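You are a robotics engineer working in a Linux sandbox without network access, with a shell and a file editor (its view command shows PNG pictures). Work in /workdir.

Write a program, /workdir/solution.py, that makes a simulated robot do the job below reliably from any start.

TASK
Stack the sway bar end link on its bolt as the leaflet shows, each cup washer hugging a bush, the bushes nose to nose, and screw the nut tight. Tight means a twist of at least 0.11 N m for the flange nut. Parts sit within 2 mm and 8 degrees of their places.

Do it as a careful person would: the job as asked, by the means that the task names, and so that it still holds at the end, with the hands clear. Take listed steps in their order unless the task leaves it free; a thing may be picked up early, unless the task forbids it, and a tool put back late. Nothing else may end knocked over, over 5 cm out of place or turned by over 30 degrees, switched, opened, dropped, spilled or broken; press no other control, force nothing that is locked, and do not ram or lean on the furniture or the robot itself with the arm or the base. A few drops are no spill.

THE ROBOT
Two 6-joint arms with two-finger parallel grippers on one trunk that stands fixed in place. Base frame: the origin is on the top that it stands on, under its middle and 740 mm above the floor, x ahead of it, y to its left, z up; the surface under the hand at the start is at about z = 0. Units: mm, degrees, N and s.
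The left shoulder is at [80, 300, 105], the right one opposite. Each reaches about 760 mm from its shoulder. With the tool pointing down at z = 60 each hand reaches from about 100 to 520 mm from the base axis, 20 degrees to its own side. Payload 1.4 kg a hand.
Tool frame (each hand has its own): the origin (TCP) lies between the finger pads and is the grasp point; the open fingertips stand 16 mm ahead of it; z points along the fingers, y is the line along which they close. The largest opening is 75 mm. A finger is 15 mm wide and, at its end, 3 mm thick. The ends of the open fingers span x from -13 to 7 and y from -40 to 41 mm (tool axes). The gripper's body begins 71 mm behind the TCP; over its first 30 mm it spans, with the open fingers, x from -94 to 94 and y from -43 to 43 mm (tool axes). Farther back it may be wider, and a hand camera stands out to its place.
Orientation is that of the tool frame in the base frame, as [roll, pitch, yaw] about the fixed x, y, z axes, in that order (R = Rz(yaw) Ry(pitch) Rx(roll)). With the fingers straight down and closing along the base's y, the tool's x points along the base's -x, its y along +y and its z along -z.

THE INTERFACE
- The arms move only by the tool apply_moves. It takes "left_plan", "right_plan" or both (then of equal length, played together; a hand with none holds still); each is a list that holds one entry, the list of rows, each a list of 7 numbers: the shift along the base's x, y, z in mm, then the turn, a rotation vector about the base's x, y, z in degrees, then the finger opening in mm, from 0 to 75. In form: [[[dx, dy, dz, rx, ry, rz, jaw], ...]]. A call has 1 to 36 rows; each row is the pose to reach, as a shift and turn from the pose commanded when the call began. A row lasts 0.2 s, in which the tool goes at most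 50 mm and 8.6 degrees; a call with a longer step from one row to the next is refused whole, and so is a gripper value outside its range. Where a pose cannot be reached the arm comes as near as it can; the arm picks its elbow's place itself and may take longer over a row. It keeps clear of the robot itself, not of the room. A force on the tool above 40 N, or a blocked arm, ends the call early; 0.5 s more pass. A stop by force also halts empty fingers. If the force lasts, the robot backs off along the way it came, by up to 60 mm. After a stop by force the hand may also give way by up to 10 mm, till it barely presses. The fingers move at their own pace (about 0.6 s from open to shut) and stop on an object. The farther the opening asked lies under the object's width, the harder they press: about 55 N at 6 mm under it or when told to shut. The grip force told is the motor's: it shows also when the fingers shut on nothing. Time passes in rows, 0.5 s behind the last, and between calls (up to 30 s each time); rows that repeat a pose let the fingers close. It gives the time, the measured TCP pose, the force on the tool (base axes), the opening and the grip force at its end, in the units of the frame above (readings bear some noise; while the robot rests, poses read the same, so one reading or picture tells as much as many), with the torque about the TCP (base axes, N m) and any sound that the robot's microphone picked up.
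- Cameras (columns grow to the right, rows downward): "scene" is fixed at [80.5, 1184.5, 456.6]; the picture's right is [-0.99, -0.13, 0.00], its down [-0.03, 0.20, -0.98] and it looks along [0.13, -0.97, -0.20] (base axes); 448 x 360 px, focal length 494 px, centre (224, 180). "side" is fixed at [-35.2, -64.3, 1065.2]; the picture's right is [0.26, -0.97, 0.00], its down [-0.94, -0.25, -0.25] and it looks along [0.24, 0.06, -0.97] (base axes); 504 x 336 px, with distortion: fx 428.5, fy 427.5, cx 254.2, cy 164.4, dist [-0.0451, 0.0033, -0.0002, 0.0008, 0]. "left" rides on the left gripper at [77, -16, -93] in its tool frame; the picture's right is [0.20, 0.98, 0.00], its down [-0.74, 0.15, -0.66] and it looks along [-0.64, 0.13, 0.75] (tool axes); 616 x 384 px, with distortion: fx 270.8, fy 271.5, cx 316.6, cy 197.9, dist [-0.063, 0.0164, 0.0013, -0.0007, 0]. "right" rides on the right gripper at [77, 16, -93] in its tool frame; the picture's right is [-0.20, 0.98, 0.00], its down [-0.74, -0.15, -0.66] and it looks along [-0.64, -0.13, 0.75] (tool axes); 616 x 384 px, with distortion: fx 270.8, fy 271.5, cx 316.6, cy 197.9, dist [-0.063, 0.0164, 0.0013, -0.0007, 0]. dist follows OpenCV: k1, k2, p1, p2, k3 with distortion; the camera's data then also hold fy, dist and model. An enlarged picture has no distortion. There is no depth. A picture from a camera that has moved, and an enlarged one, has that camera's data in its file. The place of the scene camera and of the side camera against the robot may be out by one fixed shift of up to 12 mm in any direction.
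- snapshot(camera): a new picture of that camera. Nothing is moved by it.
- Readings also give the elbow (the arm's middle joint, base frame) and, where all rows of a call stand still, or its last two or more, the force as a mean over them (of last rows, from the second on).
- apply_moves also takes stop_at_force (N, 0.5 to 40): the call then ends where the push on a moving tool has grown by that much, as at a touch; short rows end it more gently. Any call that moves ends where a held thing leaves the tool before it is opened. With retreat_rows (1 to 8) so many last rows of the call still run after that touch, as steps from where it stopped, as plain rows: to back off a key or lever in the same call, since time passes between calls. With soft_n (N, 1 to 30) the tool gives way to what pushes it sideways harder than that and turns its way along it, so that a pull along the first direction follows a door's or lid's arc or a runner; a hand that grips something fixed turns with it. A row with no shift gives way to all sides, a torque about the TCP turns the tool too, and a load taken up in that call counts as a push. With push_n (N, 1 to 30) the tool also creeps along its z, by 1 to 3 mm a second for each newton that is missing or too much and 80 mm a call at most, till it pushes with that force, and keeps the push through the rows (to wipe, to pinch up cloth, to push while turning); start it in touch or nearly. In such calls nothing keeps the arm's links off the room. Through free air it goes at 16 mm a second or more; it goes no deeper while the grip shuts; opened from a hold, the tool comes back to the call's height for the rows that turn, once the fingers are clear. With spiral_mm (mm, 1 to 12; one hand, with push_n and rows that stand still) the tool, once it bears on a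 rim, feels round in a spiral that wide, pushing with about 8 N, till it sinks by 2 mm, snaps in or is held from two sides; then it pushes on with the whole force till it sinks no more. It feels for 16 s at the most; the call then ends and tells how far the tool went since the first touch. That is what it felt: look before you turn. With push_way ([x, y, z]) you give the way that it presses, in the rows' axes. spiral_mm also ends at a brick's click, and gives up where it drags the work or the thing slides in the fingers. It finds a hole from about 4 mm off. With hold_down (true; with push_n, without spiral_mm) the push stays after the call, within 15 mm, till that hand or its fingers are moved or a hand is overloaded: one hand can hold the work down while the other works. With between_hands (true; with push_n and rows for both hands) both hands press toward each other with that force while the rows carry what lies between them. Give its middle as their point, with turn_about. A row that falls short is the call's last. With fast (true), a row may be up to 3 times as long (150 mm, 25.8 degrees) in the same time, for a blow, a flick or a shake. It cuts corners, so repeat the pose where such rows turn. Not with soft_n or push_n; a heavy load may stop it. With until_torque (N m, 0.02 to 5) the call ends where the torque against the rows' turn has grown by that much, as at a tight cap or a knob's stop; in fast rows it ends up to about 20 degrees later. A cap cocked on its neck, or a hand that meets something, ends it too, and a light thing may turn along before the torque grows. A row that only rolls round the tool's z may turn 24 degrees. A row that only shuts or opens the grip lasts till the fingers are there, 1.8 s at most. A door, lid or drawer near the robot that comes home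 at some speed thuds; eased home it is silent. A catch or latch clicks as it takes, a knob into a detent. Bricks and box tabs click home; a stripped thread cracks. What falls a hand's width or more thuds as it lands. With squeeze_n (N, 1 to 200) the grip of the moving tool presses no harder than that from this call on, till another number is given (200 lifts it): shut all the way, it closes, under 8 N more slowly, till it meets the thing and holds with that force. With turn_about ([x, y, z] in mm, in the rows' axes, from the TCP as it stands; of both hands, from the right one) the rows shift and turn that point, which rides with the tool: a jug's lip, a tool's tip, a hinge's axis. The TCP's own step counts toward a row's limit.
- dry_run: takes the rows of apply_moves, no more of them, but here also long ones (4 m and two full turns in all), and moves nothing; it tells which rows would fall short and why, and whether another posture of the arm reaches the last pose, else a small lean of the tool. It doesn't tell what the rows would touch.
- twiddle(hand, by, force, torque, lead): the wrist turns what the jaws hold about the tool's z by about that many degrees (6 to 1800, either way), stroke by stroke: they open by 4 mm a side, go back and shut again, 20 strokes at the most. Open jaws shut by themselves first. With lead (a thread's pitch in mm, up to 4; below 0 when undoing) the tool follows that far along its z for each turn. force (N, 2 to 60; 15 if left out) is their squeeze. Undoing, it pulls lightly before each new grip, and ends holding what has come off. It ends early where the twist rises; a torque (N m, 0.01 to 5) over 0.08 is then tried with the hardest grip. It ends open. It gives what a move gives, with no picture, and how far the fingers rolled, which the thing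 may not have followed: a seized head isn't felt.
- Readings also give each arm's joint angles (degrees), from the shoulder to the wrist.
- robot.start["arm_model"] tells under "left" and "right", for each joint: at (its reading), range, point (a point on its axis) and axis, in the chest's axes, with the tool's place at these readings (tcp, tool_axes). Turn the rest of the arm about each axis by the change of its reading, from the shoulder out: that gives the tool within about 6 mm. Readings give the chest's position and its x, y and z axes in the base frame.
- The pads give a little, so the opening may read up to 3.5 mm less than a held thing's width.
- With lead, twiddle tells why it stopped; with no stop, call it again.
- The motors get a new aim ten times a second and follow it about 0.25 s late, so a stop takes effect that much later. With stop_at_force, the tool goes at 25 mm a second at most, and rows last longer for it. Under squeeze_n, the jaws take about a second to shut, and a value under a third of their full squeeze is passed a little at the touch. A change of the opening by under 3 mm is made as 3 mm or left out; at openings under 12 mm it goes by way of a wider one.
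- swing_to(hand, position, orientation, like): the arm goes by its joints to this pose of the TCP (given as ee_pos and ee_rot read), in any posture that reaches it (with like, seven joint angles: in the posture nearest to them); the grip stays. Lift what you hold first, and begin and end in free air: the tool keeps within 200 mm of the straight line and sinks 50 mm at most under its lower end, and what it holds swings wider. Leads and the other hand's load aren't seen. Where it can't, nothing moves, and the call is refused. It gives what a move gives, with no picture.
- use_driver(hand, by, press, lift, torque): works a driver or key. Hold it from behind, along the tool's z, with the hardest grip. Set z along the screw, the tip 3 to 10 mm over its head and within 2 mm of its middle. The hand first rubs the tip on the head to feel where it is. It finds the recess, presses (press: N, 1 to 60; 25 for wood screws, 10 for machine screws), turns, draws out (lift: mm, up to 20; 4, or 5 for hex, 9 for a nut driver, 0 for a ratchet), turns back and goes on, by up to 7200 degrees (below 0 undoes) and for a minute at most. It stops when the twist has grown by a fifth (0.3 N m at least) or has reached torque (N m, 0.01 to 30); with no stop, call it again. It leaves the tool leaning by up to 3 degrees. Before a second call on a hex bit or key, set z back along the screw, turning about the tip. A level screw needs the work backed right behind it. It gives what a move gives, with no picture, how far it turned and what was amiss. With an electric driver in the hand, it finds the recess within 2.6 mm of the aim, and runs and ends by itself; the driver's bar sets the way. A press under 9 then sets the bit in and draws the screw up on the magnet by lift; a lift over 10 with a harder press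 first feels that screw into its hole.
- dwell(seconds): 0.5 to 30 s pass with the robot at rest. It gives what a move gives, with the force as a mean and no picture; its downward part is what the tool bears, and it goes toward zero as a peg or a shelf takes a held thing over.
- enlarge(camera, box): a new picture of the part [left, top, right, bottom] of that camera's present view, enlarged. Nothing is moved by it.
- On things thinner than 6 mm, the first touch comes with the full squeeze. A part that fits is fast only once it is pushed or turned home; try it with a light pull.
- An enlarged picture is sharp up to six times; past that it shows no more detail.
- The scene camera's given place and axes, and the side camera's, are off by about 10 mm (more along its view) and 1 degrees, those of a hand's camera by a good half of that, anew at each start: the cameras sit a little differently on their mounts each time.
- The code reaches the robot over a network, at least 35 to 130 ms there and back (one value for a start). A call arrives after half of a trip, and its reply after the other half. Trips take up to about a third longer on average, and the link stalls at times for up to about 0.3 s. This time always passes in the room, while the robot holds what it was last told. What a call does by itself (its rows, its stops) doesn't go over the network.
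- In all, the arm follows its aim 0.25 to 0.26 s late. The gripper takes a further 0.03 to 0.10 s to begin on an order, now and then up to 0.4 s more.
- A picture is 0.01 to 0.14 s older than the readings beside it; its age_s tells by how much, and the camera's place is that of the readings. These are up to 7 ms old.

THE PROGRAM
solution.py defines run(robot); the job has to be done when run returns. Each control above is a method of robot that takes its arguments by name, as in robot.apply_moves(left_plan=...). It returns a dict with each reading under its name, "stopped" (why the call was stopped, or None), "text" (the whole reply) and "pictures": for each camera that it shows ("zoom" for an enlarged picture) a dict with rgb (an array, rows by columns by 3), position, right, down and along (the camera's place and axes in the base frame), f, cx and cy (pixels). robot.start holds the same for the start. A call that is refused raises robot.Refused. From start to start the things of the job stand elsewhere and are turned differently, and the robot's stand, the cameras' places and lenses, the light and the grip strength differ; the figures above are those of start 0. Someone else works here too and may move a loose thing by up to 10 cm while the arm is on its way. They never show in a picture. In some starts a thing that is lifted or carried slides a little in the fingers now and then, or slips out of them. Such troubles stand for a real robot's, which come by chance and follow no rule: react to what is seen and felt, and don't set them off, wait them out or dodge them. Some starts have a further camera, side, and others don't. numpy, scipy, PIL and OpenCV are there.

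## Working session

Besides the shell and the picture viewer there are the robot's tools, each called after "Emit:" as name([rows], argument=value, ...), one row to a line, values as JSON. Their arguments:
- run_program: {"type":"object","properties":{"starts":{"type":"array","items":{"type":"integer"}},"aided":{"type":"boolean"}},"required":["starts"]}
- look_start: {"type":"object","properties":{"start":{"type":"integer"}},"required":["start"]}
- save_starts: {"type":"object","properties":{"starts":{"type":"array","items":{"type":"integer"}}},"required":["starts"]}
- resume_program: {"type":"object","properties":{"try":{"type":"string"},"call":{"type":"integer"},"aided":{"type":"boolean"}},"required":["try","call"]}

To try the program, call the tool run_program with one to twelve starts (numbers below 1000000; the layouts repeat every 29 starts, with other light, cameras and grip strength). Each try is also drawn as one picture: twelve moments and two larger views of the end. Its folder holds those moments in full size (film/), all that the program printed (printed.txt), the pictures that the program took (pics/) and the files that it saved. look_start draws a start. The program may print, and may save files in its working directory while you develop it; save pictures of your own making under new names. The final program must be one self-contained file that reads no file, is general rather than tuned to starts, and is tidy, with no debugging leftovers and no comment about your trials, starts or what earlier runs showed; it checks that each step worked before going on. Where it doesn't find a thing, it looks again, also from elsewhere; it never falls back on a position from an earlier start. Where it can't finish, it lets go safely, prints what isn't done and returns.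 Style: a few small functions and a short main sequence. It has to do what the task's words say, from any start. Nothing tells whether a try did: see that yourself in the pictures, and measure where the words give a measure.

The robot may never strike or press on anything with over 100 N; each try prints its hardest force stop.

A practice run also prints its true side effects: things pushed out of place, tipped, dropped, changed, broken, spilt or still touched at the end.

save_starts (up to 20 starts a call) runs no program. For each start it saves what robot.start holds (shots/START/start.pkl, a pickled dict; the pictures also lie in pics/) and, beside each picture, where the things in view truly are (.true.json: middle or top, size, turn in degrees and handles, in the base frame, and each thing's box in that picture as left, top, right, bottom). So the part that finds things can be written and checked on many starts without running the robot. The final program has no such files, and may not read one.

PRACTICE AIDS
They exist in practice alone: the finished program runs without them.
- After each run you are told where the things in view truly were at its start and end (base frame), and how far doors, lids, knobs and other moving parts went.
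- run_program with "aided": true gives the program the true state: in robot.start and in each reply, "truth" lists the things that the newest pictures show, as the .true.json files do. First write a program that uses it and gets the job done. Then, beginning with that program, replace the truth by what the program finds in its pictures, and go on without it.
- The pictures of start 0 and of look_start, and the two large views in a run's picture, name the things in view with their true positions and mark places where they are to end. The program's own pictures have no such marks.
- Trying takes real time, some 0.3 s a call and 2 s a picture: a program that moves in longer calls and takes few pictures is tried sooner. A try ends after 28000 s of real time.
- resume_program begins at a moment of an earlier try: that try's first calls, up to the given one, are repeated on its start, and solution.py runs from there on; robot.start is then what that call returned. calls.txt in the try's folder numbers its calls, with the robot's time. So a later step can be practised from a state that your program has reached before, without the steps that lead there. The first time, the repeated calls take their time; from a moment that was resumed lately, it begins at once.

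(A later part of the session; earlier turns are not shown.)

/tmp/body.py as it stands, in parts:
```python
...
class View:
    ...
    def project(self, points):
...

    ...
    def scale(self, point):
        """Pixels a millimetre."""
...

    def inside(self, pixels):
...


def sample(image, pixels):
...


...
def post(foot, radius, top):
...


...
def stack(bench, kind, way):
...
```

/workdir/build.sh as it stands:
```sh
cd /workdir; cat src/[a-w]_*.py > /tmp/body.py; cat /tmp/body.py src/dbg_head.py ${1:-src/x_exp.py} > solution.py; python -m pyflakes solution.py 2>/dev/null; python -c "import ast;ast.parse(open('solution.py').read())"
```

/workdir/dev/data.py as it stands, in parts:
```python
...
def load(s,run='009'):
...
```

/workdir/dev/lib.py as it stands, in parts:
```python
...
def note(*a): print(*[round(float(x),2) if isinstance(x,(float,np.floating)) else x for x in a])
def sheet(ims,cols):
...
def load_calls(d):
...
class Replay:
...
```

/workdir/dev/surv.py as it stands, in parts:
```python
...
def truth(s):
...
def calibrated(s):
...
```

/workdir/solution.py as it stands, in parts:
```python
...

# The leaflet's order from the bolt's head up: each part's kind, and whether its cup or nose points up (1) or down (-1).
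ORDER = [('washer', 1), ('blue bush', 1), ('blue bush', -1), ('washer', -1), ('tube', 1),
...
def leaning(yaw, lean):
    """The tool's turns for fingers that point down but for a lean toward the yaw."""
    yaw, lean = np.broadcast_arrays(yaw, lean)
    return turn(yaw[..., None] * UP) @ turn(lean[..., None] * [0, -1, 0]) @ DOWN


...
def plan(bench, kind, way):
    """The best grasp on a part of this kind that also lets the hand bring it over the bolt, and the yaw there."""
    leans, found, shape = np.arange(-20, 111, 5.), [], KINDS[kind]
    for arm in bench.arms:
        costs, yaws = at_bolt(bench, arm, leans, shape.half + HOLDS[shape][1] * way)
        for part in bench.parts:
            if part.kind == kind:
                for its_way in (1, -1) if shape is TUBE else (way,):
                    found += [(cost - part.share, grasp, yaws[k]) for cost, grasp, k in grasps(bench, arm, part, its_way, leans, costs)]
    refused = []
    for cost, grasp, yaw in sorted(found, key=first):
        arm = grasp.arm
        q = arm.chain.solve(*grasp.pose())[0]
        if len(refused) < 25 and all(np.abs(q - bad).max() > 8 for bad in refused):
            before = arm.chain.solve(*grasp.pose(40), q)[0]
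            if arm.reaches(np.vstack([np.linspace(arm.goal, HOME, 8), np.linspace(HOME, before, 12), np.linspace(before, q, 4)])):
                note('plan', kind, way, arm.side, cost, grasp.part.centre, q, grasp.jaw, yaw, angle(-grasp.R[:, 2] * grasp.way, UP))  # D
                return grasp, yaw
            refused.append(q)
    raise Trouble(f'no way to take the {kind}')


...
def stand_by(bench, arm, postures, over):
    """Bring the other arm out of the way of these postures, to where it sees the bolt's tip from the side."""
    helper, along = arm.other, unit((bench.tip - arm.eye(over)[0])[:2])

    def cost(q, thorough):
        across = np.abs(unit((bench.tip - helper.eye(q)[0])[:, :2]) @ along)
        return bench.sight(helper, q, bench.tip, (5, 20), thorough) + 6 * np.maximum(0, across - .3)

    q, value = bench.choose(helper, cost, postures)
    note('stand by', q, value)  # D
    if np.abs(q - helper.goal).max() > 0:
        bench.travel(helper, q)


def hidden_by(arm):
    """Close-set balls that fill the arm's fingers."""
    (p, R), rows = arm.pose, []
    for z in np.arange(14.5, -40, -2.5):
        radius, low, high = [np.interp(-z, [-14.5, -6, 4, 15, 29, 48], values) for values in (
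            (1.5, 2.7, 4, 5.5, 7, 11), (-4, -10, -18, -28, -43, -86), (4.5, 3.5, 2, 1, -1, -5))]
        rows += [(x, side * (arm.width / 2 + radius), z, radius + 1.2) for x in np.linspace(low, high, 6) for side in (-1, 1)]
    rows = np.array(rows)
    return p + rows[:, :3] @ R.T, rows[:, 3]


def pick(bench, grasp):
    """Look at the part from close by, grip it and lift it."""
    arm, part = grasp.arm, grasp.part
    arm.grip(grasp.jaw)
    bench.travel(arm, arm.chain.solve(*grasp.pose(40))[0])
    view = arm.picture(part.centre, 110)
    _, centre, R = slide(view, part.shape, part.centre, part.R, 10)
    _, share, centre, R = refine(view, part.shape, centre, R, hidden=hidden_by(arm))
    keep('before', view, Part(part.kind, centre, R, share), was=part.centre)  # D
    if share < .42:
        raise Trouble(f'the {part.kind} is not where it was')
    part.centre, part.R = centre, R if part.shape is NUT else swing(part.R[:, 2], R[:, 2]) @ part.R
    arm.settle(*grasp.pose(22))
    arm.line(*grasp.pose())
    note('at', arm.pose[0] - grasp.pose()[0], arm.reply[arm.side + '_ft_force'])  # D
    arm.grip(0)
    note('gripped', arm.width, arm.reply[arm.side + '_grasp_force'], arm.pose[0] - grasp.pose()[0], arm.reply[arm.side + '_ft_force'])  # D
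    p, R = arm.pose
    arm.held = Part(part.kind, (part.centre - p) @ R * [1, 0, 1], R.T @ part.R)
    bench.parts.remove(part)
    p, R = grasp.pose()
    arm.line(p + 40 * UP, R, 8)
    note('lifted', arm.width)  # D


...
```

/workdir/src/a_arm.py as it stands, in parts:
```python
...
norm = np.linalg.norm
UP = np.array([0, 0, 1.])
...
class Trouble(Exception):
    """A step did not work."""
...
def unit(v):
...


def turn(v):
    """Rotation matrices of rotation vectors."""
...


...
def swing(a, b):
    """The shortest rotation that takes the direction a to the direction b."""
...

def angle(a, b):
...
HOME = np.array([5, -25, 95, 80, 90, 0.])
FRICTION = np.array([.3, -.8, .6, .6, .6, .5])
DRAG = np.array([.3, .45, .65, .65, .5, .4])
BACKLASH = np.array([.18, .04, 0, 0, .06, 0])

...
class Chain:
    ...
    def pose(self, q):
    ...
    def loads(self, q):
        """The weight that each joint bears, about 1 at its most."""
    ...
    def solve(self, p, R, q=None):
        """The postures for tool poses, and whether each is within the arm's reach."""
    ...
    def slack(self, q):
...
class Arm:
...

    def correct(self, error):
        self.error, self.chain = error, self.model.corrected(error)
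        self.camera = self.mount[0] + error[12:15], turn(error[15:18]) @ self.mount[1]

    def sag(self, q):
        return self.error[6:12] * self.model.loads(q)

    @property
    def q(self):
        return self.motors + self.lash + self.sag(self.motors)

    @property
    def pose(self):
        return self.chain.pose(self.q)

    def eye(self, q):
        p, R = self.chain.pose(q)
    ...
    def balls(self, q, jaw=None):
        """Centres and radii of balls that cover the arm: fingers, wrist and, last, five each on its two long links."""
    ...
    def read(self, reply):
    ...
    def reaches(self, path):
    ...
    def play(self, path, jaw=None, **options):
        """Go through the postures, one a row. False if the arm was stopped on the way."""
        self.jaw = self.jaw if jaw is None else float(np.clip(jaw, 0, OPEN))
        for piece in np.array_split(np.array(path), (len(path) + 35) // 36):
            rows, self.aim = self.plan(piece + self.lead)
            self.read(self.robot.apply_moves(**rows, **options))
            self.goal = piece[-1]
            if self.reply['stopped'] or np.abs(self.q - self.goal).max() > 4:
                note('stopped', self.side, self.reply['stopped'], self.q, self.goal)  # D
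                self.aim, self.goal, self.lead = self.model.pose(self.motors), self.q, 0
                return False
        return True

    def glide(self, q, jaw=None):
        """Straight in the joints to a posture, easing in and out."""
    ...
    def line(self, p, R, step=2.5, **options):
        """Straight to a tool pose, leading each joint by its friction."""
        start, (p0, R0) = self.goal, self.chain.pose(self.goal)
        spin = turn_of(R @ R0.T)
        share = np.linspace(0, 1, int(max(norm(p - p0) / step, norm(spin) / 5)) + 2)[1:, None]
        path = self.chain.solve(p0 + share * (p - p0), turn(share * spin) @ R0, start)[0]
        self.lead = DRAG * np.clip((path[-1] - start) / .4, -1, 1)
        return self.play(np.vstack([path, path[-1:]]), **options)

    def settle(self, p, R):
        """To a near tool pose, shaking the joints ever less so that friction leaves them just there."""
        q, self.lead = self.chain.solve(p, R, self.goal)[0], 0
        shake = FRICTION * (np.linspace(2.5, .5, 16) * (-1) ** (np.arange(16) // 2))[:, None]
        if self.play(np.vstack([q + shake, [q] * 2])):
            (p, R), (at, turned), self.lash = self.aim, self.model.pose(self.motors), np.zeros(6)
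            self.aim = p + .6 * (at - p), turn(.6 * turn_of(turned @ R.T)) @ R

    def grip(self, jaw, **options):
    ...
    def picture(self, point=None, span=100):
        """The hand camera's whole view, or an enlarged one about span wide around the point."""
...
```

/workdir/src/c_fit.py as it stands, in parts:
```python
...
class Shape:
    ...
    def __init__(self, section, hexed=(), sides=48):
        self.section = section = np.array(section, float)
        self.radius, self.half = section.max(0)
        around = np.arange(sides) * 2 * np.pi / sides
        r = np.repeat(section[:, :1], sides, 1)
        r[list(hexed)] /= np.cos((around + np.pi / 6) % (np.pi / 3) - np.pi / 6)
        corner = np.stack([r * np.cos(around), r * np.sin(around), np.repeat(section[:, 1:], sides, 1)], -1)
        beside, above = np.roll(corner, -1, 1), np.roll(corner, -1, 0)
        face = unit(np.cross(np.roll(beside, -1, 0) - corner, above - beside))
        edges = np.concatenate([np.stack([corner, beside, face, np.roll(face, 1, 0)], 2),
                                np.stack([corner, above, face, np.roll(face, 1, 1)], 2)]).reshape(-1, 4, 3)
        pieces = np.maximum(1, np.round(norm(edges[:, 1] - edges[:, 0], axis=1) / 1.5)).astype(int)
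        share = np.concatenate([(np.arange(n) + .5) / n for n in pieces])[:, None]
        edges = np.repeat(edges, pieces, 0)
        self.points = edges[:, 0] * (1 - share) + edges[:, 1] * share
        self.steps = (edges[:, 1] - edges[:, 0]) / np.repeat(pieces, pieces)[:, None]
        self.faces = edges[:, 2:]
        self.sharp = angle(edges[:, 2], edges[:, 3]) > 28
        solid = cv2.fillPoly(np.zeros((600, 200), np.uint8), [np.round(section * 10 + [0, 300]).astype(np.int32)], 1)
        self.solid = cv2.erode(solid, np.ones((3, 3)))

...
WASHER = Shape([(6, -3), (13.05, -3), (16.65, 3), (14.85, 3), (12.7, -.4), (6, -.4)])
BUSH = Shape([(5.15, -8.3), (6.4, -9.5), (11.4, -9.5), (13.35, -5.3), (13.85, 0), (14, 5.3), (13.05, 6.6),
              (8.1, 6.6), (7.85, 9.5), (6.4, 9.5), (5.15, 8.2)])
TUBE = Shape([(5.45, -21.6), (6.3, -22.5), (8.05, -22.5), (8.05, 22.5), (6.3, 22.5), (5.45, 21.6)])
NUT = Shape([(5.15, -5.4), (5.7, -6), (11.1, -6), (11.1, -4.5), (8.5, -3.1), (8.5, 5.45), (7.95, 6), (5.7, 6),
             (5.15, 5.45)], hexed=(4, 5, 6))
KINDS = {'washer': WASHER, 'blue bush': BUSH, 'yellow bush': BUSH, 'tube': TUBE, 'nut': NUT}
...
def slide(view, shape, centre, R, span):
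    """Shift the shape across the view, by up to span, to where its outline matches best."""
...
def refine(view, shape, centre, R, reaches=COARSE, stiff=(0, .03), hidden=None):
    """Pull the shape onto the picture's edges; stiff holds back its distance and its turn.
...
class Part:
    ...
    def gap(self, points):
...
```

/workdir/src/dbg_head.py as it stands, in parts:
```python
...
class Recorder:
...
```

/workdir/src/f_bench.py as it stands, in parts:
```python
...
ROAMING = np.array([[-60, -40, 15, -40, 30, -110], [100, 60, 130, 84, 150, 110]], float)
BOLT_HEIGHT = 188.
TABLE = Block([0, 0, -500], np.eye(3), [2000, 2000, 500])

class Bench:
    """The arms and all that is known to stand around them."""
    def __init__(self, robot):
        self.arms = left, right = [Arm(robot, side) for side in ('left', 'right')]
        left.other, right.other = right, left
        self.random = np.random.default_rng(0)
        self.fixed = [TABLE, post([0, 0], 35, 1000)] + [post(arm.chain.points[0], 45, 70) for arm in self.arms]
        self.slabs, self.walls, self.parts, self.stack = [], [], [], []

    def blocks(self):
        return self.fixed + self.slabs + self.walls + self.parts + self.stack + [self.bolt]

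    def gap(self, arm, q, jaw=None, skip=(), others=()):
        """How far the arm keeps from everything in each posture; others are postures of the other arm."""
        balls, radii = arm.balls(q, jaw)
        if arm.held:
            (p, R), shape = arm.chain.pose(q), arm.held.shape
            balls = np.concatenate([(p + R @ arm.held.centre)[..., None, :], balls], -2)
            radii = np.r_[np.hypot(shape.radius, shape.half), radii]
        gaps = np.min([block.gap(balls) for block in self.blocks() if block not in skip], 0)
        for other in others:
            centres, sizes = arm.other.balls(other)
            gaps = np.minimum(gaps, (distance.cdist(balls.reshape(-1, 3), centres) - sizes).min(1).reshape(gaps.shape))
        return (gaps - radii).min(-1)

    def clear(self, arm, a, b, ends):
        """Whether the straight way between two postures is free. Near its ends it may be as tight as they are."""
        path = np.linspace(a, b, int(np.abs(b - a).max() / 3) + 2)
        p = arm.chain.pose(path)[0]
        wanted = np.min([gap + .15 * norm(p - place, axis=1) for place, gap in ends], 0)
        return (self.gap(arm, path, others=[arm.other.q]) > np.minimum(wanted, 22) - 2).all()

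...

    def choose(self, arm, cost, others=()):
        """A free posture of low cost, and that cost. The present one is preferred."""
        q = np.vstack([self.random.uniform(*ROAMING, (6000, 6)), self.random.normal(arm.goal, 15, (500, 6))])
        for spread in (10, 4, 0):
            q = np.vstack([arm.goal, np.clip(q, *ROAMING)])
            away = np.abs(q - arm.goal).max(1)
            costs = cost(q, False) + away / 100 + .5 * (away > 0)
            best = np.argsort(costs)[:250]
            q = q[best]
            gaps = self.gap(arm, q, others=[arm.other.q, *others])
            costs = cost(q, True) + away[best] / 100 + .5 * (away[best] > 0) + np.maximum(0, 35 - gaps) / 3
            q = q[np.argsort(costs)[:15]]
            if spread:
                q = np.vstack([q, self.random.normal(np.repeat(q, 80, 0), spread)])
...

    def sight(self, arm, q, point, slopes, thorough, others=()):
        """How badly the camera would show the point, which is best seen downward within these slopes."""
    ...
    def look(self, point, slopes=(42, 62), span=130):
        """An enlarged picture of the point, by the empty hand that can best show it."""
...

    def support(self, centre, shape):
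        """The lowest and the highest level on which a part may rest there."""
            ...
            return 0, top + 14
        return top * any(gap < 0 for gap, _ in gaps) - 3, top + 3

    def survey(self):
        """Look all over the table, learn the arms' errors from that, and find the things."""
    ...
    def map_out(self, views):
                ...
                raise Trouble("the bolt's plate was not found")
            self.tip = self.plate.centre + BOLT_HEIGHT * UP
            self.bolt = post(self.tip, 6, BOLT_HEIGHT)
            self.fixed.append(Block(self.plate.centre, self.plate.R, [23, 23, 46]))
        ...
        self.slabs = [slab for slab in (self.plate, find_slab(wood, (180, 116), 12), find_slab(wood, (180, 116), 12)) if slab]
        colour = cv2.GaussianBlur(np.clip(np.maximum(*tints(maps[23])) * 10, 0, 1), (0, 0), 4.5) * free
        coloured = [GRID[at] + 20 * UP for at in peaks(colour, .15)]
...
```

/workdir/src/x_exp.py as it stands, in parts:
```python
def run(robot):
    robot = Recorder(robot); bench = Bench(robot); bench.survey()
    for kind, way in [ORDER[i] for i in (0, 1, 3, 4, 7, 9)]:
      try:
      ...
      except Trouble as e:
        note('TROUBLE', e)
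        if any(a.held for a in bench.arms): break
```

```bash
cd /workdir/dev; cat > t_tr.py <<'E'
from lib import *
import io,contextlib
def keep(*a,**k):pass
import lib;lib.keep=keep;lib.note=lambda *a:None
orig=Bench.travel
def tr(self,arm,goal):
    try: orig(self,arm,goal)
    except Trouble as e:
        print(e,'\n start',arm.goal,'goal',goal,'other',arm.other.q,arm.jaw)
        path=np.linspace(arm.goal,goal,12);balls,radii=arm.balls(path)
        G=np.array([(b.gap(balls)-radii).min(1) for b in self.blocks()]);names=[getattr(b,'kind',str(np.round(b.centre))) for b in self.blocks()]
        for i in range(len(G)):
            if G[i].min()<22: print('  ',names[i],G[i].round())
        print('   all',self.gap(arm,path,others=[arm.other.q]).round())
        raise
Bench.travel=tr
exec(open('/workdir/src/x_exp.py').read().replace('Recorder(robot)','robot').replace("note('TROUBLE', e)","print('T',e)"))
for s in sys.argv[1:]:
    print('==',s)
    try: run(Replay(f'/workdir/runs/012_start{s}'))
    except (StopIteration,IndexError) as e: print(e)
E
timeout 500 python t_tr.py 3 1 22 2>&1 | tail -60; python - <<'E'
from lib import *
for s,i in ((22,105),(22,142)):
    c=load_calls(f'/workdir/runs/012_start{s}');print(c[i-1][2]['text'][:200]);print([l for l in c[i][2]['text'].split('\n') if not l.startswith(('left_','right_','chest'))])
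E
```

```text
== 3
no free way for the right arm 
 start [ 80.93  31.74  74.51  59.23 115.37  62.03] goal [ 37.86  10.32 111.2   27.68  90.17  -0.74] other [ -0.16 -19.9   95.84  78.45  60.14  -9.58] 42.0
   [300. -28.   0.] [149. 126. 103.  81.  59.  41.  23.   5.  14.   7.  16.  24.]
   blue bush [246. 223. 198. 172. 146. 120.  95.  70.  48.  29.  21.  25.]
   tube [192. 169. 146. 120.  94.  70.  46.  27.  20.  18.  19.  36.]
   [300. -28.   0.] [141. 119.  99.  79.  57.  33.   8. -11. -20. -16.  -6.  13.]
   all [ 29.  24.  23.  23.  22.  33.   8. -11. -20. -16.  -6.  13.]
T no free way for the right arm
no free way for the right arm 
 start [ 81.2   28.95  79.25  70.73 112.62  89.88] goal [ 38.2   20.72  92.25  45.88  66.36 -51.47] other [ -0.22 -20.    95.96  78.53  60.06  -9.58] 30.0
   [300. -28.   0.] [126. 111.  99.  81.  64.  47.  27.  15.   8.   9.   7.  27.]
   washer [ 53.  39.  27.  20.  17.  18.  22.  39.  60.  84. 108. 134.]
   tube [182. 160. 140. 122. 107.  96.  83.  64.  44.  24.  11.  20.]
   washer [ 23.  20.  19.  20.  30.  47.  67.  89. 113. 137. 162. 187.]
   [300. -28.   0.] [111.  92.  76.  63.  55.  40.  16.  -2. -10.  -6.  -9.  11.]
   all [ 23.  20.  19.  20.  17.  18.  16.  -2. -10.  -6.  -9.  11.]
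T no free way for the right arm
T no way to take the yellow bush
== 1
T no way to take the blue bush
no free way for the left arm 
 start [-69.3   -1.31 120.44  68.51  57.86 -97.95] goal [ 70.11  -7.45 125.83  45.12 111.11  56.35] other [28.2  25.62 68.81 67.99 50.9  16.15] 30.0
   [306. 168.   0.] [235. 232. 212. 174. 135.  97.  61.  19.   5.  19.  66. 121.]
   tube [284. 280. 277. 273. 270. 255. 212. 167. 123.  76.  27.  20.]
   washer [ 57.  24.  11.  17.  53.  94. 137. 179. 208. 211. 213. 216.]
   washer [ 23.  16.  37.  73. 106. 136. 175. 218. 222. 225. 227. 229.]
   [306. 168.   0.] [236. 232. 208. 166. 122.  77.  32. -13. -19.   7.  55. 106.]
   all [ 23.  16.  11.  17.  31.  37.  32. -13. -19.   7.  27.  20.]
T no free way for the left arm
T no way to take the yellow bush
== 22
the right arm was stopped on its way 
 start [ 65.54  25.64  78.99  52.75 100.62  42.46] goal [ 77.64  31.92  75.04  49.13 111.12  45.76] other [ -0.74 -20.23  98.5   69.47  44.63 -36.06] 47.3
   all [41. 37. 32. 29. 27. 26. 26. 28. 30. 30. 29. 30.]
T the right arm was stopped on its way
the right arm was stopped on its way 
 start [ 62.69  25.58  79.71  52.46 106.35  54.69] goal [ 71.69  30.46  77.62  56.16 110.93  58.95] other [ -0.63 -20.28  97.96  69.14  44.74 -35.72] 47.3
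   all [41. 41. 41. 41. 41. 38. 35. 33. 30. 28. 27. 24.]
T the right arm was stopped on its way
clock: 165.3
left_ee_pos: [300.0, 203.3, 268.3]
left_ee_rot: [-164.2, 52.3, 138.6]
left_ft_force: [0.0, -1.3, -1.9]
left_mean force: [-0.31, -0.2, -0.52]
left_torque: [0.02, 0.04, 0.03]
left_gripper_w
['clock: 166.8', 'right hand out of reach, approached as far as the arm can: row 5 (row 5: the arm would meet the other arm; short by 13.0 mm and 2.0 degrees)', "right joints allow a turn about the tool's z of: [70.0, 0.0]"]
clock: 221.1
left_ee_pos: [300.9, 203.5, 271.4]
left_ee_rot: [-165.0, 52.9, 138.1]
left_ft_force: [-0.5, 0.2, -0.4]
left_mean force: [0.15, -0.05, -0.31]
left_torque: [0.03, 0.02, 0.01]
left_gripper_w
['clock: 223.8', 'right hand out of reach, approached as far as the arm can: row 10 (row 10: the arm would meet the other arm; short by 28.0 mm and 3.0 degrees)', "right joints allow a turn about the tool's z of: [60.0, 0.0]"]
```

```bash
cd /workdir; python - <<'E'
import re
def sub(f,a,b,n=1):
    s=open(f).read();assert s.count(a)>=1,(f,a);open(f,'w').write(s.replace(a,b) if n==0 else s.replace(a,b,n))
A='src/a_arm.py'
sub(A,"FRICTION = np.array([.3, -.8, .6, .6, .6, .5])\nDRAG = np.array([.3, .45, .65, .65, .5, .4])\n","FRICTION = np.array([.3, .45, .6, .65, .5, .4])\nSHAKE = np.array([1, -1.4, 1, .9, 1.2, 1.2])\n")
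sub(A,'''    @property
    def q(self):''','''    def friction(self, q):
        """By how much each joint trails its command; the shoulder's grows with its load."""
        return FRICTION * np.r_[1, .55 + abs(self.model.loads(q)[1]), 1, 1, 1, 1]

    @property
    def q(self):''')
sub(A,"self.lead = DRAG * np.clip(","self.lead = self.friction(start) * np.clip(")
sub(A,'''    def settle(self, p, R):
        """To a near tool pose, shaking the joints ever less so that friction leaves them just there."""
        q, self.lead = self.chain.solve(p, R, self.goal)[0], 0
        shake = FRICTION * (np.linspace(2.5, .5, 16) * (-1) ** (np.arange(16) // 2))[:, None]
''','''    def make_up(self):
        """Lead the joints further where the tool has stayed behind."""
        for _ in range(3):
            if norm(self.pose[0] - self.chain.pose(self.goal)[0]) > 1.6:
                self.lead = self.lead + np.clip(self.goal - self.q, -.5, .5)
                self.play([self.goal])

    def settle(self, p, R):
        """To a near tool pose, shaking the joints ever less so that friction leaves them just there."""
        q, self.lead = self.chain.solve(p, R, self.goal)[0], 0
        shake = SHAKE * self.friction(q) * (np.linspace(2.5, .5, 16) * (-1) ** (np.arange(16) // 2))[:, None]
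''')
C='src/c_fit.py'
sub(C,"        self.radius, self.half = section.max(0)\n","        self.radius, self.half = section.max(0)\n        self.seats = np.sort(section[section[:, 0] < 7, 1])[[0, -1]]\n")
s=open(C).read()
s+='''

def bolt_aside(view, tip, length):
    """The level direction across the view, and how far that way of the tip the bolt's threaded end shows."""
    across = unit(np.cross(tip - view.eye, UP))
    z, u = np.mgrid[-4.5:-length:-.25, -11:11.01:.1]
    strip = sample(view.colours, view.project(tip + u[..., None] * across + z[..., None] * UP))
    even = ndimage.uniform_filter1d(strip, 6, 0)
    slope = np.gradient(ndimage.uniform_filter1d(even, 6, 0), axis=1)
    edges = np.sqrt(norm(slope - ndimage.median_filter(slope, (1, 25, 1)), axis=2)).mean(0)
    stripes = np.cumsum(np.minimum(np.median(norm(strip - even, axis=2), 0), .012))
    match = ndimage.gaussian_filter1d(edges[:-96] + edges[96:], 1.5) + .3 * (stripes[96:] - stripes[:-96])
    return across, u[0, 48 + match.argmax()]


'''
open(C,'w').write(s.replace('\n\n\n\ndef bolt_aside','\n\n\ndef bolt_aside'))
F='src/f_bench.py'
s=open(F).read()
a=s.index("    def clear(self");b=s.index("    def choose(self")
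s=s[:a]+'''    def route(self, arm, goal):
        """Postures that lead to the goal by free straight ways, found by growing a tree from either end."""
        def headroom(q):
            p = arm.chain.pose(q)[0]
            return p, np.minimum(self.gap(arm, q, others=[arm.other.q]), p[..., 2] - 65)

        def clear(a, b):
            p, gaps = headroom(np.linspace(a, b, int(np.abs(b - a).max() / 3) + 2))
            wanted = np.min([gap + .2 * norm(p - place, axis=1) for place, gap in ends], 0)
            return (gaps > np.minimum(wanted, 22) - 3).all()

        def nearest(tree, q):
            return min(tree, key=lambda branch: norm(branch[-1] - q))

        ends, trees, path = [headroom(arm.goal), headroom(goal)], ([[arm.goal]], [[goal]]), [arm.goal, goal]
        for n in range(1500):
            if clear(*path[len(path) // 2 - 1:][:2]) if n == 0 else False:
                return path
            tree, other = trees[n % 2], trees[1 - n % 2]
            aim = np.clip(self.random.normal((arm.goal + goal + HOME) / 3, 10 + n / 20), *arm.chain.limits)
            branch = nearest(tree, aim)
            q = branch[-1] + (aim - branch[-1]) * min(1, self.random.uniform(5, 40) / norm(aim - branch[-1]))
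            if clear(branch[-1], q):
                tree.append(branch + [q])
                if clear(q, nearest(other, q)[-1]):
                    path = (tree[-1] + nearest(other, q)[::-1])[::-1 if n % 2 else 1]
                    short = [0]
                    while short[-1] < len(path) - 1:
                        i = short[-1]
                        short.append(next((j for j in range(len(path) - 1, i + 1, -1) if clear(path[i], path[j])), i + 1))
                    return [path[i] for i in short]
        raise Trouble(f'no free way for the {arm.side} arm')

    def travel(self, arm, goal):
        for _ in range(4):
            path = self.route(arm, goal)
            rows = 36 // (len(path) - 1)
            if arm.reaches(np.vstack([np.linspace(a, b, min(rows, 12) + 1)[1:] for a, b in zip(path, path[1:])])):
                note('travel', arm.side, goal, len(path) - 2)  # D
                if all(arm.glide(q) for q in path[1:]):
                    return
            note('out of reach', path)  # D
        raise Trouble(f'the {arm.side} arm could not get where it was to go')

'''+s[b:]
s=s.replace('''        ends, trees, path = [headroom(arm.goal), headroom(goal)], ([[arm.goal]], [[goal]]), [arm.goal, goal]
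        for n in range(1500):
            if clear(*path[len(path) // 2 - 1:][:2]) if n == 0 else False:
                return path
''','''        ends, trees = [headroom(arm.goal), headroom(goal)], ([[arm.goal]], [[goal]])
        if clear(arm.goal, goal):
            return [arm.goal, goal]
        for n in range(1500):
''')
s=s.replace("centres) - sizes).min(1)","centres) - sizes - 30).min(1)")
s=s.replace("return self.fixed + self.slabs + self.walls + self.parts + self.stack + [self.bolt]","return self.fixed + self.slabs + self.pegs + self.walls + self.parts + self.stack + [self.bolt]")
s=s.replace("self.slabs, self.walls, self.parts, self.stack = [], [], [], []","self.slabs, self.pegs, self.walls, self.parts, self.stack = [], [], [], [], []")
open(F,'w').write(s)
E
python - <<'E'
import json,glob,numpy as np
for s in (3,0,9,12,18,19):
    th={}
    for f in glob.glob(f'/workdir/shots/{s}/pics/*.true.json'):
        for t in json.load(open(f))['things']: th[(t['name'],tuple(t['centre']))]=t
    for b in th.values():
        if 'board' in b['name']:
            a=np.radians(b['yaw']);R=np.array([[np.cos(a),-np.sin(a)],[np.sin(a),np.cos(a)]])
            print(s,b['name'],[(t['name'][:6],np.round(u).tolist(),t['centre'][2]) for t in th.values() for u in [(np.array(t['centre'][:2])-b['centre'][:2])@R] if t is not b and abs(u[0])<100 and abs(u[1])<70])
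E
cd dev; cat > t_b.py <<'E'
from surv import *
ims=[]
for s in (0,9,12):
    robot,arms,views,P=calibrated(s)
    for b in truth(s):
        if 'board' in b['name']:
            R=turn(b['yaw']*UP);g=np.dstack(np.mgrid[-70:70:.5,-100:100:.5,0:1][[1,0,2]][...,0])@R.T+np.r_[b['centre'][:2],16]
            v=max(views,key=lambda v:(v.inside(v.project(g))&(sample(v.arm.mask,v.project(g))==0)).mean()*5+v.scale(g[140,200])*unit(v.eye-g[140,200])[2])
            ims.append(sample(v.rgb,v.project(g)))
sheet(ims,3)
E
python t_b.py
```

```text
3 bush board [('blue l', [60.0, -28.0], 22.0), ('yellow', [60.0, 27.0], 22.0)]
3 washer board [('cup wa', [-61.0, -28.0], 27.0), ('cup wa', [-0.0, -29.0], 24.0), ('cup wa', [-0.0, 27.0], 27.0), ('cup wa', [-61.0, 28.0], 24.0)]
0 washer board [('cup wa', [-60.0, -28.0], 27.0), ('cup wa', [-0.0, -28.0], 24.0), ('cup wa', [0.0, 28.0], 27.0), ('cup wa', [-60.0, 28.0], 24.0)]
0 bush board [('blue l', [60.0, -29.0], 22.0), ('yellow', [60.0, 28.0], 22.0)]
9 bush board [('blue l', [61.0, -27.0], 22.0), ('yellow', [60.0, 29.0], 22.0)]
9 washer board [('cup wa', [-60.0, -29.0], 27.0), ('cup wa', [1.0, -28.0], 24.0), ('cup wa', [0.0, 28.0], 27.0), ('cup wa', [-60.0, 27.0], 24.0), ('flange', [75.0, -35.0], 18.0)]
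12 washer board [('cup wa', [-60.0, -28.0], 27.0), ('cup wa', [-0.0, -28.0], 24.0), ('cup wa', [-1.0, 28.0], 27.0), ('cup wa', [-61.0, 28.0], 24.0)]
12 bush board [('blue l', [60.0, -27.0], 22.0), ('spacer', [-16.0, -51.0], 35.0), ('yellow', [60.0, 28.0], 22.0)]
18 bush board [('blue l', [60.0, -28.0], 22.0), ('yellow', [60.0, 28.0], 22.0)]
18 washer board [('cup wa', [-60.0, -28.0], 27.0), ('cup wa', [0.0, -28.0], 24.0), ('cup wa', [-0.0, 28.0], 27.0), ('cup wa', [-60.0, 28.0], 24.0), ('flange', [68.0, -39.0], 18.0)]
19 bush board [('blue l', [-21.0, -8.0], 22.0), ('blue l', [60.0, -28.0], 22.0), ('yellow', [60.0, 28.0], 22.0)]
19 washer board [('cup wa', [-60.0, -28.0], 27.0), ('cup wa', [-0.0, -28.0], 24.0), ('cup wa', [0.0, 28.0], 27.0), ('cup wa', [-60.0, 29.0], 24.0)]
```

View /workdir/dev/m.png

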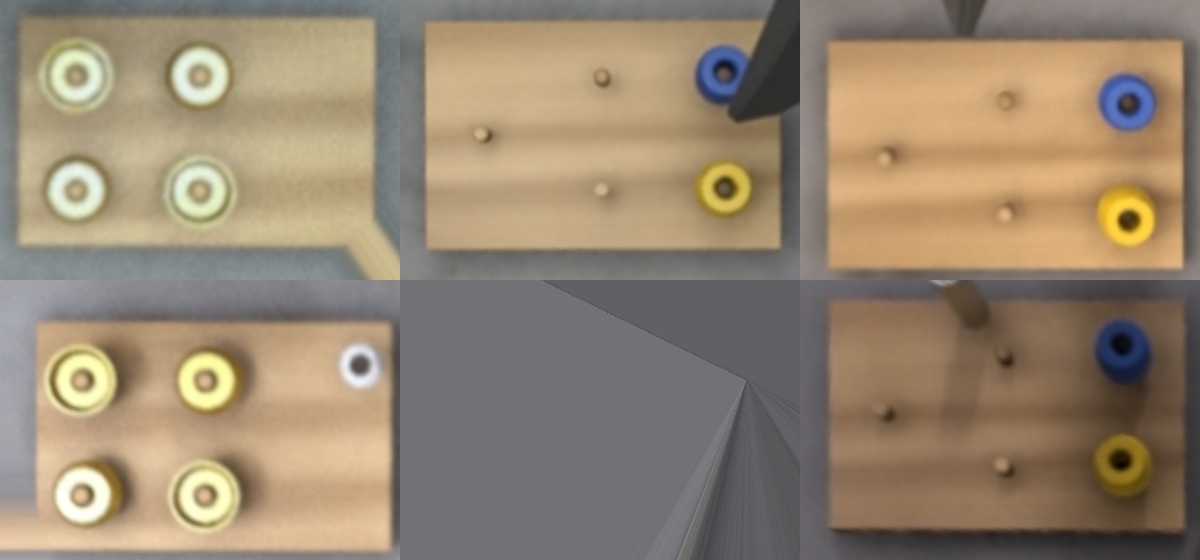

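```bash
cd /workdir; cp -r src /tmp/src_012; cat > src/g_job.py <<'E'
# ---------------------------------------------------------------- choosing a grasp

# The leaflet's order from the bolt's head up: each part's kind, and whether its cup or nose points up (1) or down (-1).
ORDER = [('washer', 1), ('blue bush', 1), ('blue bush', -1), ('washer', -1), ('tube', 1),
         ('washer', 1), ('yellow bush', 1), ('yellow bush', -1), ('washer', -1), ('nut', 1)]
# For each shape: its width, the height on it that is held, and how far along the tool's z that may lie.
HOLDS = {WASHER: (33.3, 2.7, (10, 12.5)), BUSH: (28, 1, (9, 12)), TUBE: (16, 10, (7, 12.5)), NUT: (17, 3.2, (12, 13.5))}
LEANS = np.arange(15, 111, 5.)
DOWN = np.diag([-1., 1, -1])
HOVER, CARRY = 8., 45.


def leaning(yaw, lean):
    """The tool's turns for fingers that point down but for a lean toward the yaw."""
    yaw, lean = np.broadcast_arrays(yaw, lean)
    return turn(yaw[..., None] * UP) @ turn(lean[..., None] * [0, -1, 0]) @ DOWN


def ease(arm, q, reached):
    """A cost for postures, which grows near the joints' stops, at long reach and with a folded elbow."""
    cost = np.maximum(0, 12 - arm.chain.slack(q)) / 12 + np.maximum(0, q[..., 1] - 15) / 25
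    return np.where(reached, cost + np.maximum(0, q[..., 2] - 130) / 10, np.inf)


def at_bolt(bench, arm, shape):
    """For each lean of the hand on an upright part: a cost, and the best yaw to bring it down the bolt with."""
    toward = bench.tip - arm.chain.points[0]
    aside = np.arange(-75, 76, 15.)[:, None]
    yaws = np.degrees(np.arctan2(toward[1], toward[0])) + aside
    R = leaning(yaws, LEANS)
    cost = np.abs(aside) / 60 + np.abs(LEANS - 30) / 20
    rise = shape.half + HOLDS[shape][1]
    for height in (rise + 30, rise, rise - CARRY):
        q, reached = arm.chain.solve(bench.tip + height * UP - R @ [0, 0, 10], R)
        gaps = bench.gap(arm, q, 45, skip=[bench.bolt] + bench.stack)
        cost = cost + ease(arm, q, reached & (gaps > 8)) / 3
    return cost.min(0), yaws[cost.argmin(0), 0]


class Grasp:
    """A way to hold a part whose axis, times way, is to point up: the tool's pose in the part's axes."""

    def __init__(self, arm, part, way, p, R, jaw, yaw):
        self.arm, self.part, self.way, self.p, self.R, self.jaw, self.yaw = arm, part, way, p, R, jaw, yaw

    def pose(self, back=0):
        R = self.part.R @ self.R
        return self.part.centre + self.part.R @ self.p - back * R[:, 2], R

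    def over(self, point):
        """The posture that holds the part upright with its lower end at the point."""
        R = np.diag([1, self.way, self.way])
        y = R @ self.R[:, 1]
        R = turn((self.yaw + 90 - np.degrees(np.arctan2(y[1], y[0]))) * UP) @ R
        return self.arm.chain.solve(point + self.part.shape.half * UP + R @ self.p, R @ self.R)[0]


def grasps(bench, arm, part, way, lean_costs, yaws):
    """The ways in which the arm can pick the part up, with their costs."""
    width, height, depths = HOLDS[part.shape]
    spins = np.arange(0, 360, 60. if part.shape is NUT else 10) + 30
    k, spin, depth = [grid.ravel() for grid in np.meshgrid(np.flatnonzero(np.isfinite(lean_costs)), spins, depths)]
    R = np.diag([1, way, way]) @ leaning(spin, LEANS[k])
    downward = (part.R @ R)[:, 2, 2] < -.5
    k, R, depth = k[downward], R[downward], depth[downward]
    if not len(k):
        return
    p = height * UP * (way if part.shape is TUBE else 1) + R[..., 0] / 2 - R[..., 2] * depth[:, None]
    at, turned = part.centre + p @ part.R.T, part.R @ R
    qs, reached = arm.chain.solve(np.array([at, at - 15 * turned[..., 2], at - 40 * turned[..., 2], at + 40 * UP]), turned)
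    cost = lean_costs[k] + ease(arm, qs, reached).mean(0) + .3 * (depth > depths[0])
    good = np.flatnonzero(np.isfinite(cost))
    floors = [TABLE] + bench.slabs
    for jaw, tight in ((width + 14, 0), (width + 7, .7)):
        gaps = bench.gap(arm, qs[:, good], jaw, skip=[part] + floors).min(0)
        balls, radii = arm.balls(qs[0, good], jaw)
        sunk = min(0, part.centre[2] - part.shape.depth(part.R) - bench.floor(part.centre))
        lows = np.min([floor.gap(balls - sunk * UP) - radii for floor in floors], (0, 2))
        for i, gap, low in zip(good, gaps, lows):
            if gap > -2 and low > -1:
                yield (cost[i] + tight + max(0, 10 - gap) ** 2 / 40 + max(0, 3 - low) / 3,
                       Grasp(arm, part, way, p[i], R[i], jaw, yaws[k[i]]))


def choose_grasp(bench, kind, way):
    """The best grasp on a part of this kind that also lets the hand bring it down the bolt."""
    found, refused, shape = [], [], KINDS[kind]
    for arm in bench.arms:
        costs, yaws = at_bolt(bench, arm, shape)
        found += [(cost - part.share, grasp) for part in bench.parts if part.kind == kind
                  for its_way in ((1, -1) if shape is TUBE else (way,))
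                  for cost, grasp in grasps(bench, arm, part, its_way, costs, yaws)]
    for cost, grasp in sorted(found, key=first):
        arm = grasp.arm
        q = arm.chain.solve(*grasp.pose())[0]
        if len(refused) < 12 and all(np.abs(q - bad).max() > 8 for bad in refused):
            before = arm.chain.solve(*grasp.pose(40), q)[0]
            stand_by(bench, arm, np.linspace(q, grasp.over(bench.tip), 4).tolist() + [before])
            if arm.reaches(np.vstack([np.linspace(arm.goal, HOME, 8), np.linspace(HOME, before, 12), [q]])):
                note('plan', kind, way, arm.side, cost, grasp.part.centre, q, grasp.jaw, grasp.yaw, angle(-grasp.R[:, 2] * grasp.way, UP))  # D
                return grasp
            refused.append(q)
    raise Trouble(f'no way to take the {kind}')


def stand_by(bench, arm, postures, working=None):
    """Bring the other arm out of the way of these postures; from there it is to see the work from the side."""
    helper = arm.other
    along = unit((bench.tip - (arm.chain.points[0] if working is None else arm.eye(working)[0]))[:2])

    def cost(q, thorough):
        across = np.abs(unit((bench.tip - helper.eye(q)[0])[:, :2]) @ along)
        cost = bench.sight(helper, q, bench.tip, (5, 20), thorough) + 6 * np.maximum(0, across - .4)
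        return cost / 5 if working is None else cost

    q, value = bench.choose(helper, cost, np.array(postures))
    note('stand by', q, value)  # D
    if np.abs(q - helper.goal).max() > 0:
        bench.travel(helper, q)


# ---------------------------------------------------------------- stacking

def hidden_by(arm):
    """Close-set balls that fill the arm's fingers."""
    (p, R), rows = arm.pose, []
    for z in np.arange(14.5, -40, -2.5):
        radius, low, high = [np.interp(-z, [-14.5, -6, 4, 15, 29, 48], values) for values in (
            (1.5, 2.7, 4, 5.5, 7, 11), (-4, -10, -18, -28, -43, -86), (4.5, 3.5, 2, 1, -1, -5))]
        rows += [(x, side * (arm.width / 2 + radius), z, radius + 1.2) for x in np.linspace(low, high, 6) for side in (-1, 1)]
    rows = np.array(rows)
    return p + rows[:, :3] @ R.T, rows[:, 3]


def spot(view, part, span, hidden, stiff=(0, .03)):
    """The part as the view shows it, up to span from where it was expected."""
    _, centre, R = slide(view, part.shape, part.centre, part.R, span)
    _, share, centre, R = refine(view, part.shape, centre, R, stiff=stiff, hidden=hidden)
    return Part(part.kind, centre, R, share)


def pick(bench, grasp):
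    """Look at the part from close by, grip it and lift it."""
    arm, part = grasp.arm, grasp.part
    arm.grip(grasp.jaw)
    bench.travel(arm, arm.chain.solve(*grasp.pose(40))[0])
    view = arm.picture(part.centre, 110)
    seen = spot(view, part, 10, hidden_by(arm))
    keep('before', view, seen, was=part.centre)  # D
    if seen.share < .42:
        raise Trouble(f'the {part.kind} is not where it was')
    part.centre, part.R = seen.centre, seen.R if part.shape is NUT else swing(part.R[:, 2], seen.R[:, 2]) @ part.R
    arm.settle(*grasp.pose(22))
    arm.line(*grasp.pose())
    note('at', arm.pose[0] - grasp.pose()[0], arm.reply[arm.side + '_ft_force'])  # D
    arm.make_up()
    note('made up', arm.pose[0] - grasp.pose()[0], arm.reply[arm.side + '_ft_force'])  # D
    arm.grip(0)
    note('gripped', arm.width, arm.reply[arm.side + '_grasp_force'], arm.pose[0] - grasp.pose()[0], arm.reply[arm.side + '_ft_force'])  # D
    if not -3.5 < arm.width - HOLDS[part.shape][0] < 1.5:
        raise Trouble(f'the fingers did not get hold of the {part.kind}')
    p, R = arm.pose
    arm.held = Part(part.kind, (part.centre - p) @ R * [1, 0, 1], R.T @ part.R)
    bench.parts.remove(part)
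    p, R = grasp.pose()
    arm.line(p + 40 * UP, R, 8)
    if part.shape is WASHER and part.centre[2] > 19:
        bench.pegs.append(post(part.centre, 8, 30))


def in_hand(arm):
    """See how the fingers hold the part. Returns it in the base frame, and the view."""
    (p, R), held = arm.pose, arm.held
    view = arm.picture(p + R @ held.centre - 8 * UP, 100)
    for pivot in (0, 15, -15, 30, -30):
        part = spot(view, Part(held.kind, p + R @ held.centre, R @ turn([0, pivot, 0]) @ held.R), 6, hidden_by(arm))
        keep('held', view, part, tool=arm.pose, width=arm.width)  # D
        if part.share > .5:
            arm.held = Part(held.kind, (part.centre - p) @ R, R.T @ part.R)
            return part, view
    raise Trouble(f'the {held.kind} does not sit well in the fingers')


def uprighted(arm, part, way, shift):
    """The tool's pose that turns the held part upright about its lower end, and shifts it."""
    (p, R), axis = arm.pose, part.R[:, 2] * way
    end, tip = part.centre - part.shape.half * axis, swing(axis, UP)
    return end + shift + tip @ (p - end), tip @ R


def align(bench, arm, way):
    """Hold the part upright just over the bolt, as both cameras see it. Returns the tool's pose there."""
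    part, _ = in_hand(arm)
    p, R = uprighted(arm, part, way, bench.tip + (HOVER + part.shape.half * 1) * UP - part.centre + part.shape.half * (part.R[:, 2] * way - UP))
    arm.line(p, R, 6)
    for attempt in range(6):
        arm.settle(p, R)
        part, own = in_hand(arm)
        other = arm.other.picture(bench.tip + 8 * UP, 100)
        beside = spot(other, part, 5, hidden_by(arm), (20, 20))
        keep('beside', other, beside)  # D
        ways, bolt, ends = [], [], []
        for view, seen in ((own, part), (other, beside)):
            across, aside = bolt_aside(view, bench.tip, min(26, bench.tip[2] - bench.top))
            end = seen.centre - seen.shape.half * way * seen.R[:, 2]
            ways, bolt, ends = ways + [across[:2]], bolt + [aside], ends + [(end - bench.tip) @ across]
        end = part.centre - part.shape.half * way * part.R[:, 2]
        off = np.linalg.solve(ways, np.subtract(bolt, ends))
        note('align', off, angle(part.R[:, 2] * way, UP), end - bench.tip, np.array(bolt), np.array(ends), arm.pose[0] - p)  # D
        bench.tip[:2] += np.linalg.solve(ways, bolt) / 2
        p, R = uprighted(arm, part, way, np.r_[off, bench.tip[2] + HOVER - end[2]])
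        if norm(off) < .6 + attempt / 10 and angle(part.R[:, 2] * way, UP) < 1.5:
            return p, R
    raise Trouble(f'the {part.kind} could not be lined up with the bolt')


def put_on(bench, grasp):
    """Bring the held part down the bolt, let go and draw back."""
    arm, shape = grasp.arm, grasp.part.shape
    p, R = align(bench, arm, grasp.way)
    arm.line(p - (HOVER + 9) * UP, R, 1.5)
    note('entered', arm.pose[0] - arm.chain.pose(arm.goal)[0], arm.reply[arm.side + '_ft_force'])  # D
    if arm.pose[0][2] > p[2] - HOVER - 4:
        raise Trouble(f'the {grasp.part.kind} did not go onto the bolt')
    p = p - (HOVER + min(CARRY, bench.tip[2] - bench.top - 5)) * UP
    arm.line(p, R, 3)
    note('carried', arm.pose[0] - p, arm.reply[arm.side + '_ft_force'], arm.reply[arm.side + '_torque'])  # D
    arm.held = None
    arm.grip(HOLDS[shape][0] + 16)
    note('released', arm.reply.get('sound'), [l for l in arm.reply['text'].split('\n') if not l.startswith(('left_', 'right_', 'chest'))])  # D
    arm.line(p - 60 * R[:, 2] + 15 * UP, R, 8)


def check_seat(bench, kind, way):
    """See that the part lies on top of the stack, and count it in."""
    shape = KINDS[kind]
    low, high = np.sort(shape.seats * way)
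    part = Part(kind, np.r_[bench.tip[:2], bench.top - low], np.diag([1., way, way]))
    view = bench.look(part.centre, (15, 35), 110)
    seen = spot(view, part, 8, None, (5, .1))
    keep('seat', view, seen)  # D
    note('seat', seen.centre - part.centre)  # D
    bench.stack.append(part)
    bench.top = part.centre[2] + high


def bring(bench, kind, way):
    """Fetch a part of this kind and hold it above the bolt, the other hand looking on."""
    grasp = choose_grasp(bench, kind, way)
    pick(bench, grasp)
    over = grasp.over(bench.tip + 28 * UP)
    bench.travel(grasp.arm, over)
    stand_by(bench, grasp.arm, [over, grasp.over(bench.tip - CARRY * UP)], grasp.over(bench.tip))
    return grasp
E
python - <<'E'
def sub(f,a,b,n=1):
    s=open(f).read();assert s.count(a)>=1,(f,a);open(f,'w').write(s.replace(a,b,n))
F='/workdir/src/f_bench.py'
sub(F,"BOLT_HEIGHT = 188.\n","BOLT_HEIGHT, HEAD_HEIGHT = 188., 45.\n")
sub(F,"            self.tip = self.plate.centre + BOLT_HEIGHT * UP\n","            self.tip, self.top = self.plate.centre + BOLT_HEIGHT * UP, HEAD_HEIGHT\n")
sub(F,"        colour = cv2.GaussianBlur(","        self.pegs += [post(board.centre + board.R @ peg, 4, 21) for board in self.slabs[1:]\n                      for peg in ([0, 28, 0], [0, -28, 0], [60, 0, 0], [-60, 0, 0])]\n        colour = cv2.GaussianBlur(")
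sub(F,"    def support(self",'''    def floor(self, point):
        return max([slab.half[2] for slab in self.slabs if slab.gap(point * [1, 1, 0]) < 0], default=0)

    def support(self''')
sub(F,"return top * any(gap < 0 for gap, _ in gaps) - 3, top + 3","return self.floor(centre) - 3, top + 3")
sub('/workdir/src/a_arm.py',"            self.goal = piece[-1]\n","            self.goal = piece[-1]\n            if self.held and self.width < 10:\n                kind, self.held = self.held.kind, None\n                raise Trouble(f'the {kind} slipped out of the fingers')\n")
E
cat >> src/dbg_head.py <<'E'


def checkpoint(bench, name, *more):
    robots = [a.robot for a in bench.arms]
    for a in bench.arms: a.robot = None; a.reply = dict(a.reply, pictures={})
    _pk.dump(_freeze((bench, more)), open(f'state_{name}.pkl', 'wb')); note('checkpoint', name, len(_CALLS))
    for a, r in zip(bench.arms, robots): a.robot = r
def _named():
    return {k: v for k, v in globals().items() if isinstance(v, (type, Shape, Block)) and k[0] != '_'}
def _freeze(x):
    import io
    f = io.BytesIO(); p = _pk.Pickler(f); ids = {id(v): k for k, v in _named().items()}
    p.persistent_id = lambda o: ids.get(id(o)); p.dump(x); return f.getvalue()
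def restore(robot, path):
    import io
    u = _pk.Unpickler(io.BytesIO(_pk.load(open(path, 'rb')))); u.persistent_load = _named().get
    bench, more = u.load()
    for a in bench.arms: a.robot = robot
    return (bench,) + more


E
cat > src/x_exp.py <<'E'
def run(robot):
    robot = Recorder(robot); bench = Bench(robot); bench.survey()
    try:
        for i, (kind, way) in enumerate(ORDER[:-1]):
            checkpoint(bench, i)
            grasp = bring(bench, kind, way)
            put_on(bench, grasp)
            check_seat(bench, kind, grasp.way)
        checkpoint(bench, 9)
    except Trouble as e:
        note('TROUBLE', e); print(e)
E
sh build.sh; cd dev; cat > t_plan.py <<'E'
from lib import *
import lib,time
lib.keep=lambda *a,**k:None
N=lib.note;lib.note=lambda *a:None
from surv import truth
def fake(s,run='012_start3'):
    R=Replay('/workdir/runs/'+run);b=Bench(R);T=truth(s)
    for a in b.arms: a.motors=a.goal=HOME.copy();a.mask=np.zeros((384,616),np.uint8);a.reaches=lambda p:True
    names={'cup washer':'washer','blue link bush':'blue bush','yellow link bush':'yellow bush','spacer tube':'tube','flange nut':'nut'}
    return b,T
if __name__=='__main__':
  for s in range(29):
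    T=truth(s);print(s,[(t['name'][:6],t['centre'],t['tilt'],t['yaw']) for t in T if t['tilt'] not in (0,180)], len(T))
E
python t_plan.py
```

```text
0 [('yellow', [284.0, 48.0, 14.0], 82, 17.0)] 13
1 [('blue l', [250.0, 12.0, 14.0], 90, 94.0)] 13
2 [('flange', [265.0, -80.0, 11.0], 40, 31.0)] 13
3 [] 13
4 [] 13
5 [] 13
6 [] 13
7 [('spacer', [336.0, 48.0, 8.0], 90, 1.0)] 13
8 [('yellow', [313.0, -179.0, 20.0], 11, 14.0)] 14
9 [('blue l', [327.0, 110.0, 20.0], 12, -152.0)] 13
10 [] 13
11 [] 13
12 [] 13
13 [] 13
14 [] 13
15 [('yellow', [298.0, 5.0, 14.0], 27, -80.0)] 13
16 [] 13
17 [] 12
18 [('yellow', [349.0, -14.0, 14.0], 31, 19.0)] 13
19 [] 13
20 [('yellow', [324.0, -203.0, 15.0], 39, 109.0)] 13
21 [] 13
22 [] 12
23 [] 13
24 [] 13
25 [('spacer', [314.0, -90.0, 8.0], 90, -79.0)] 13
26 [] 14
27 [] 13
28 [] 13
```

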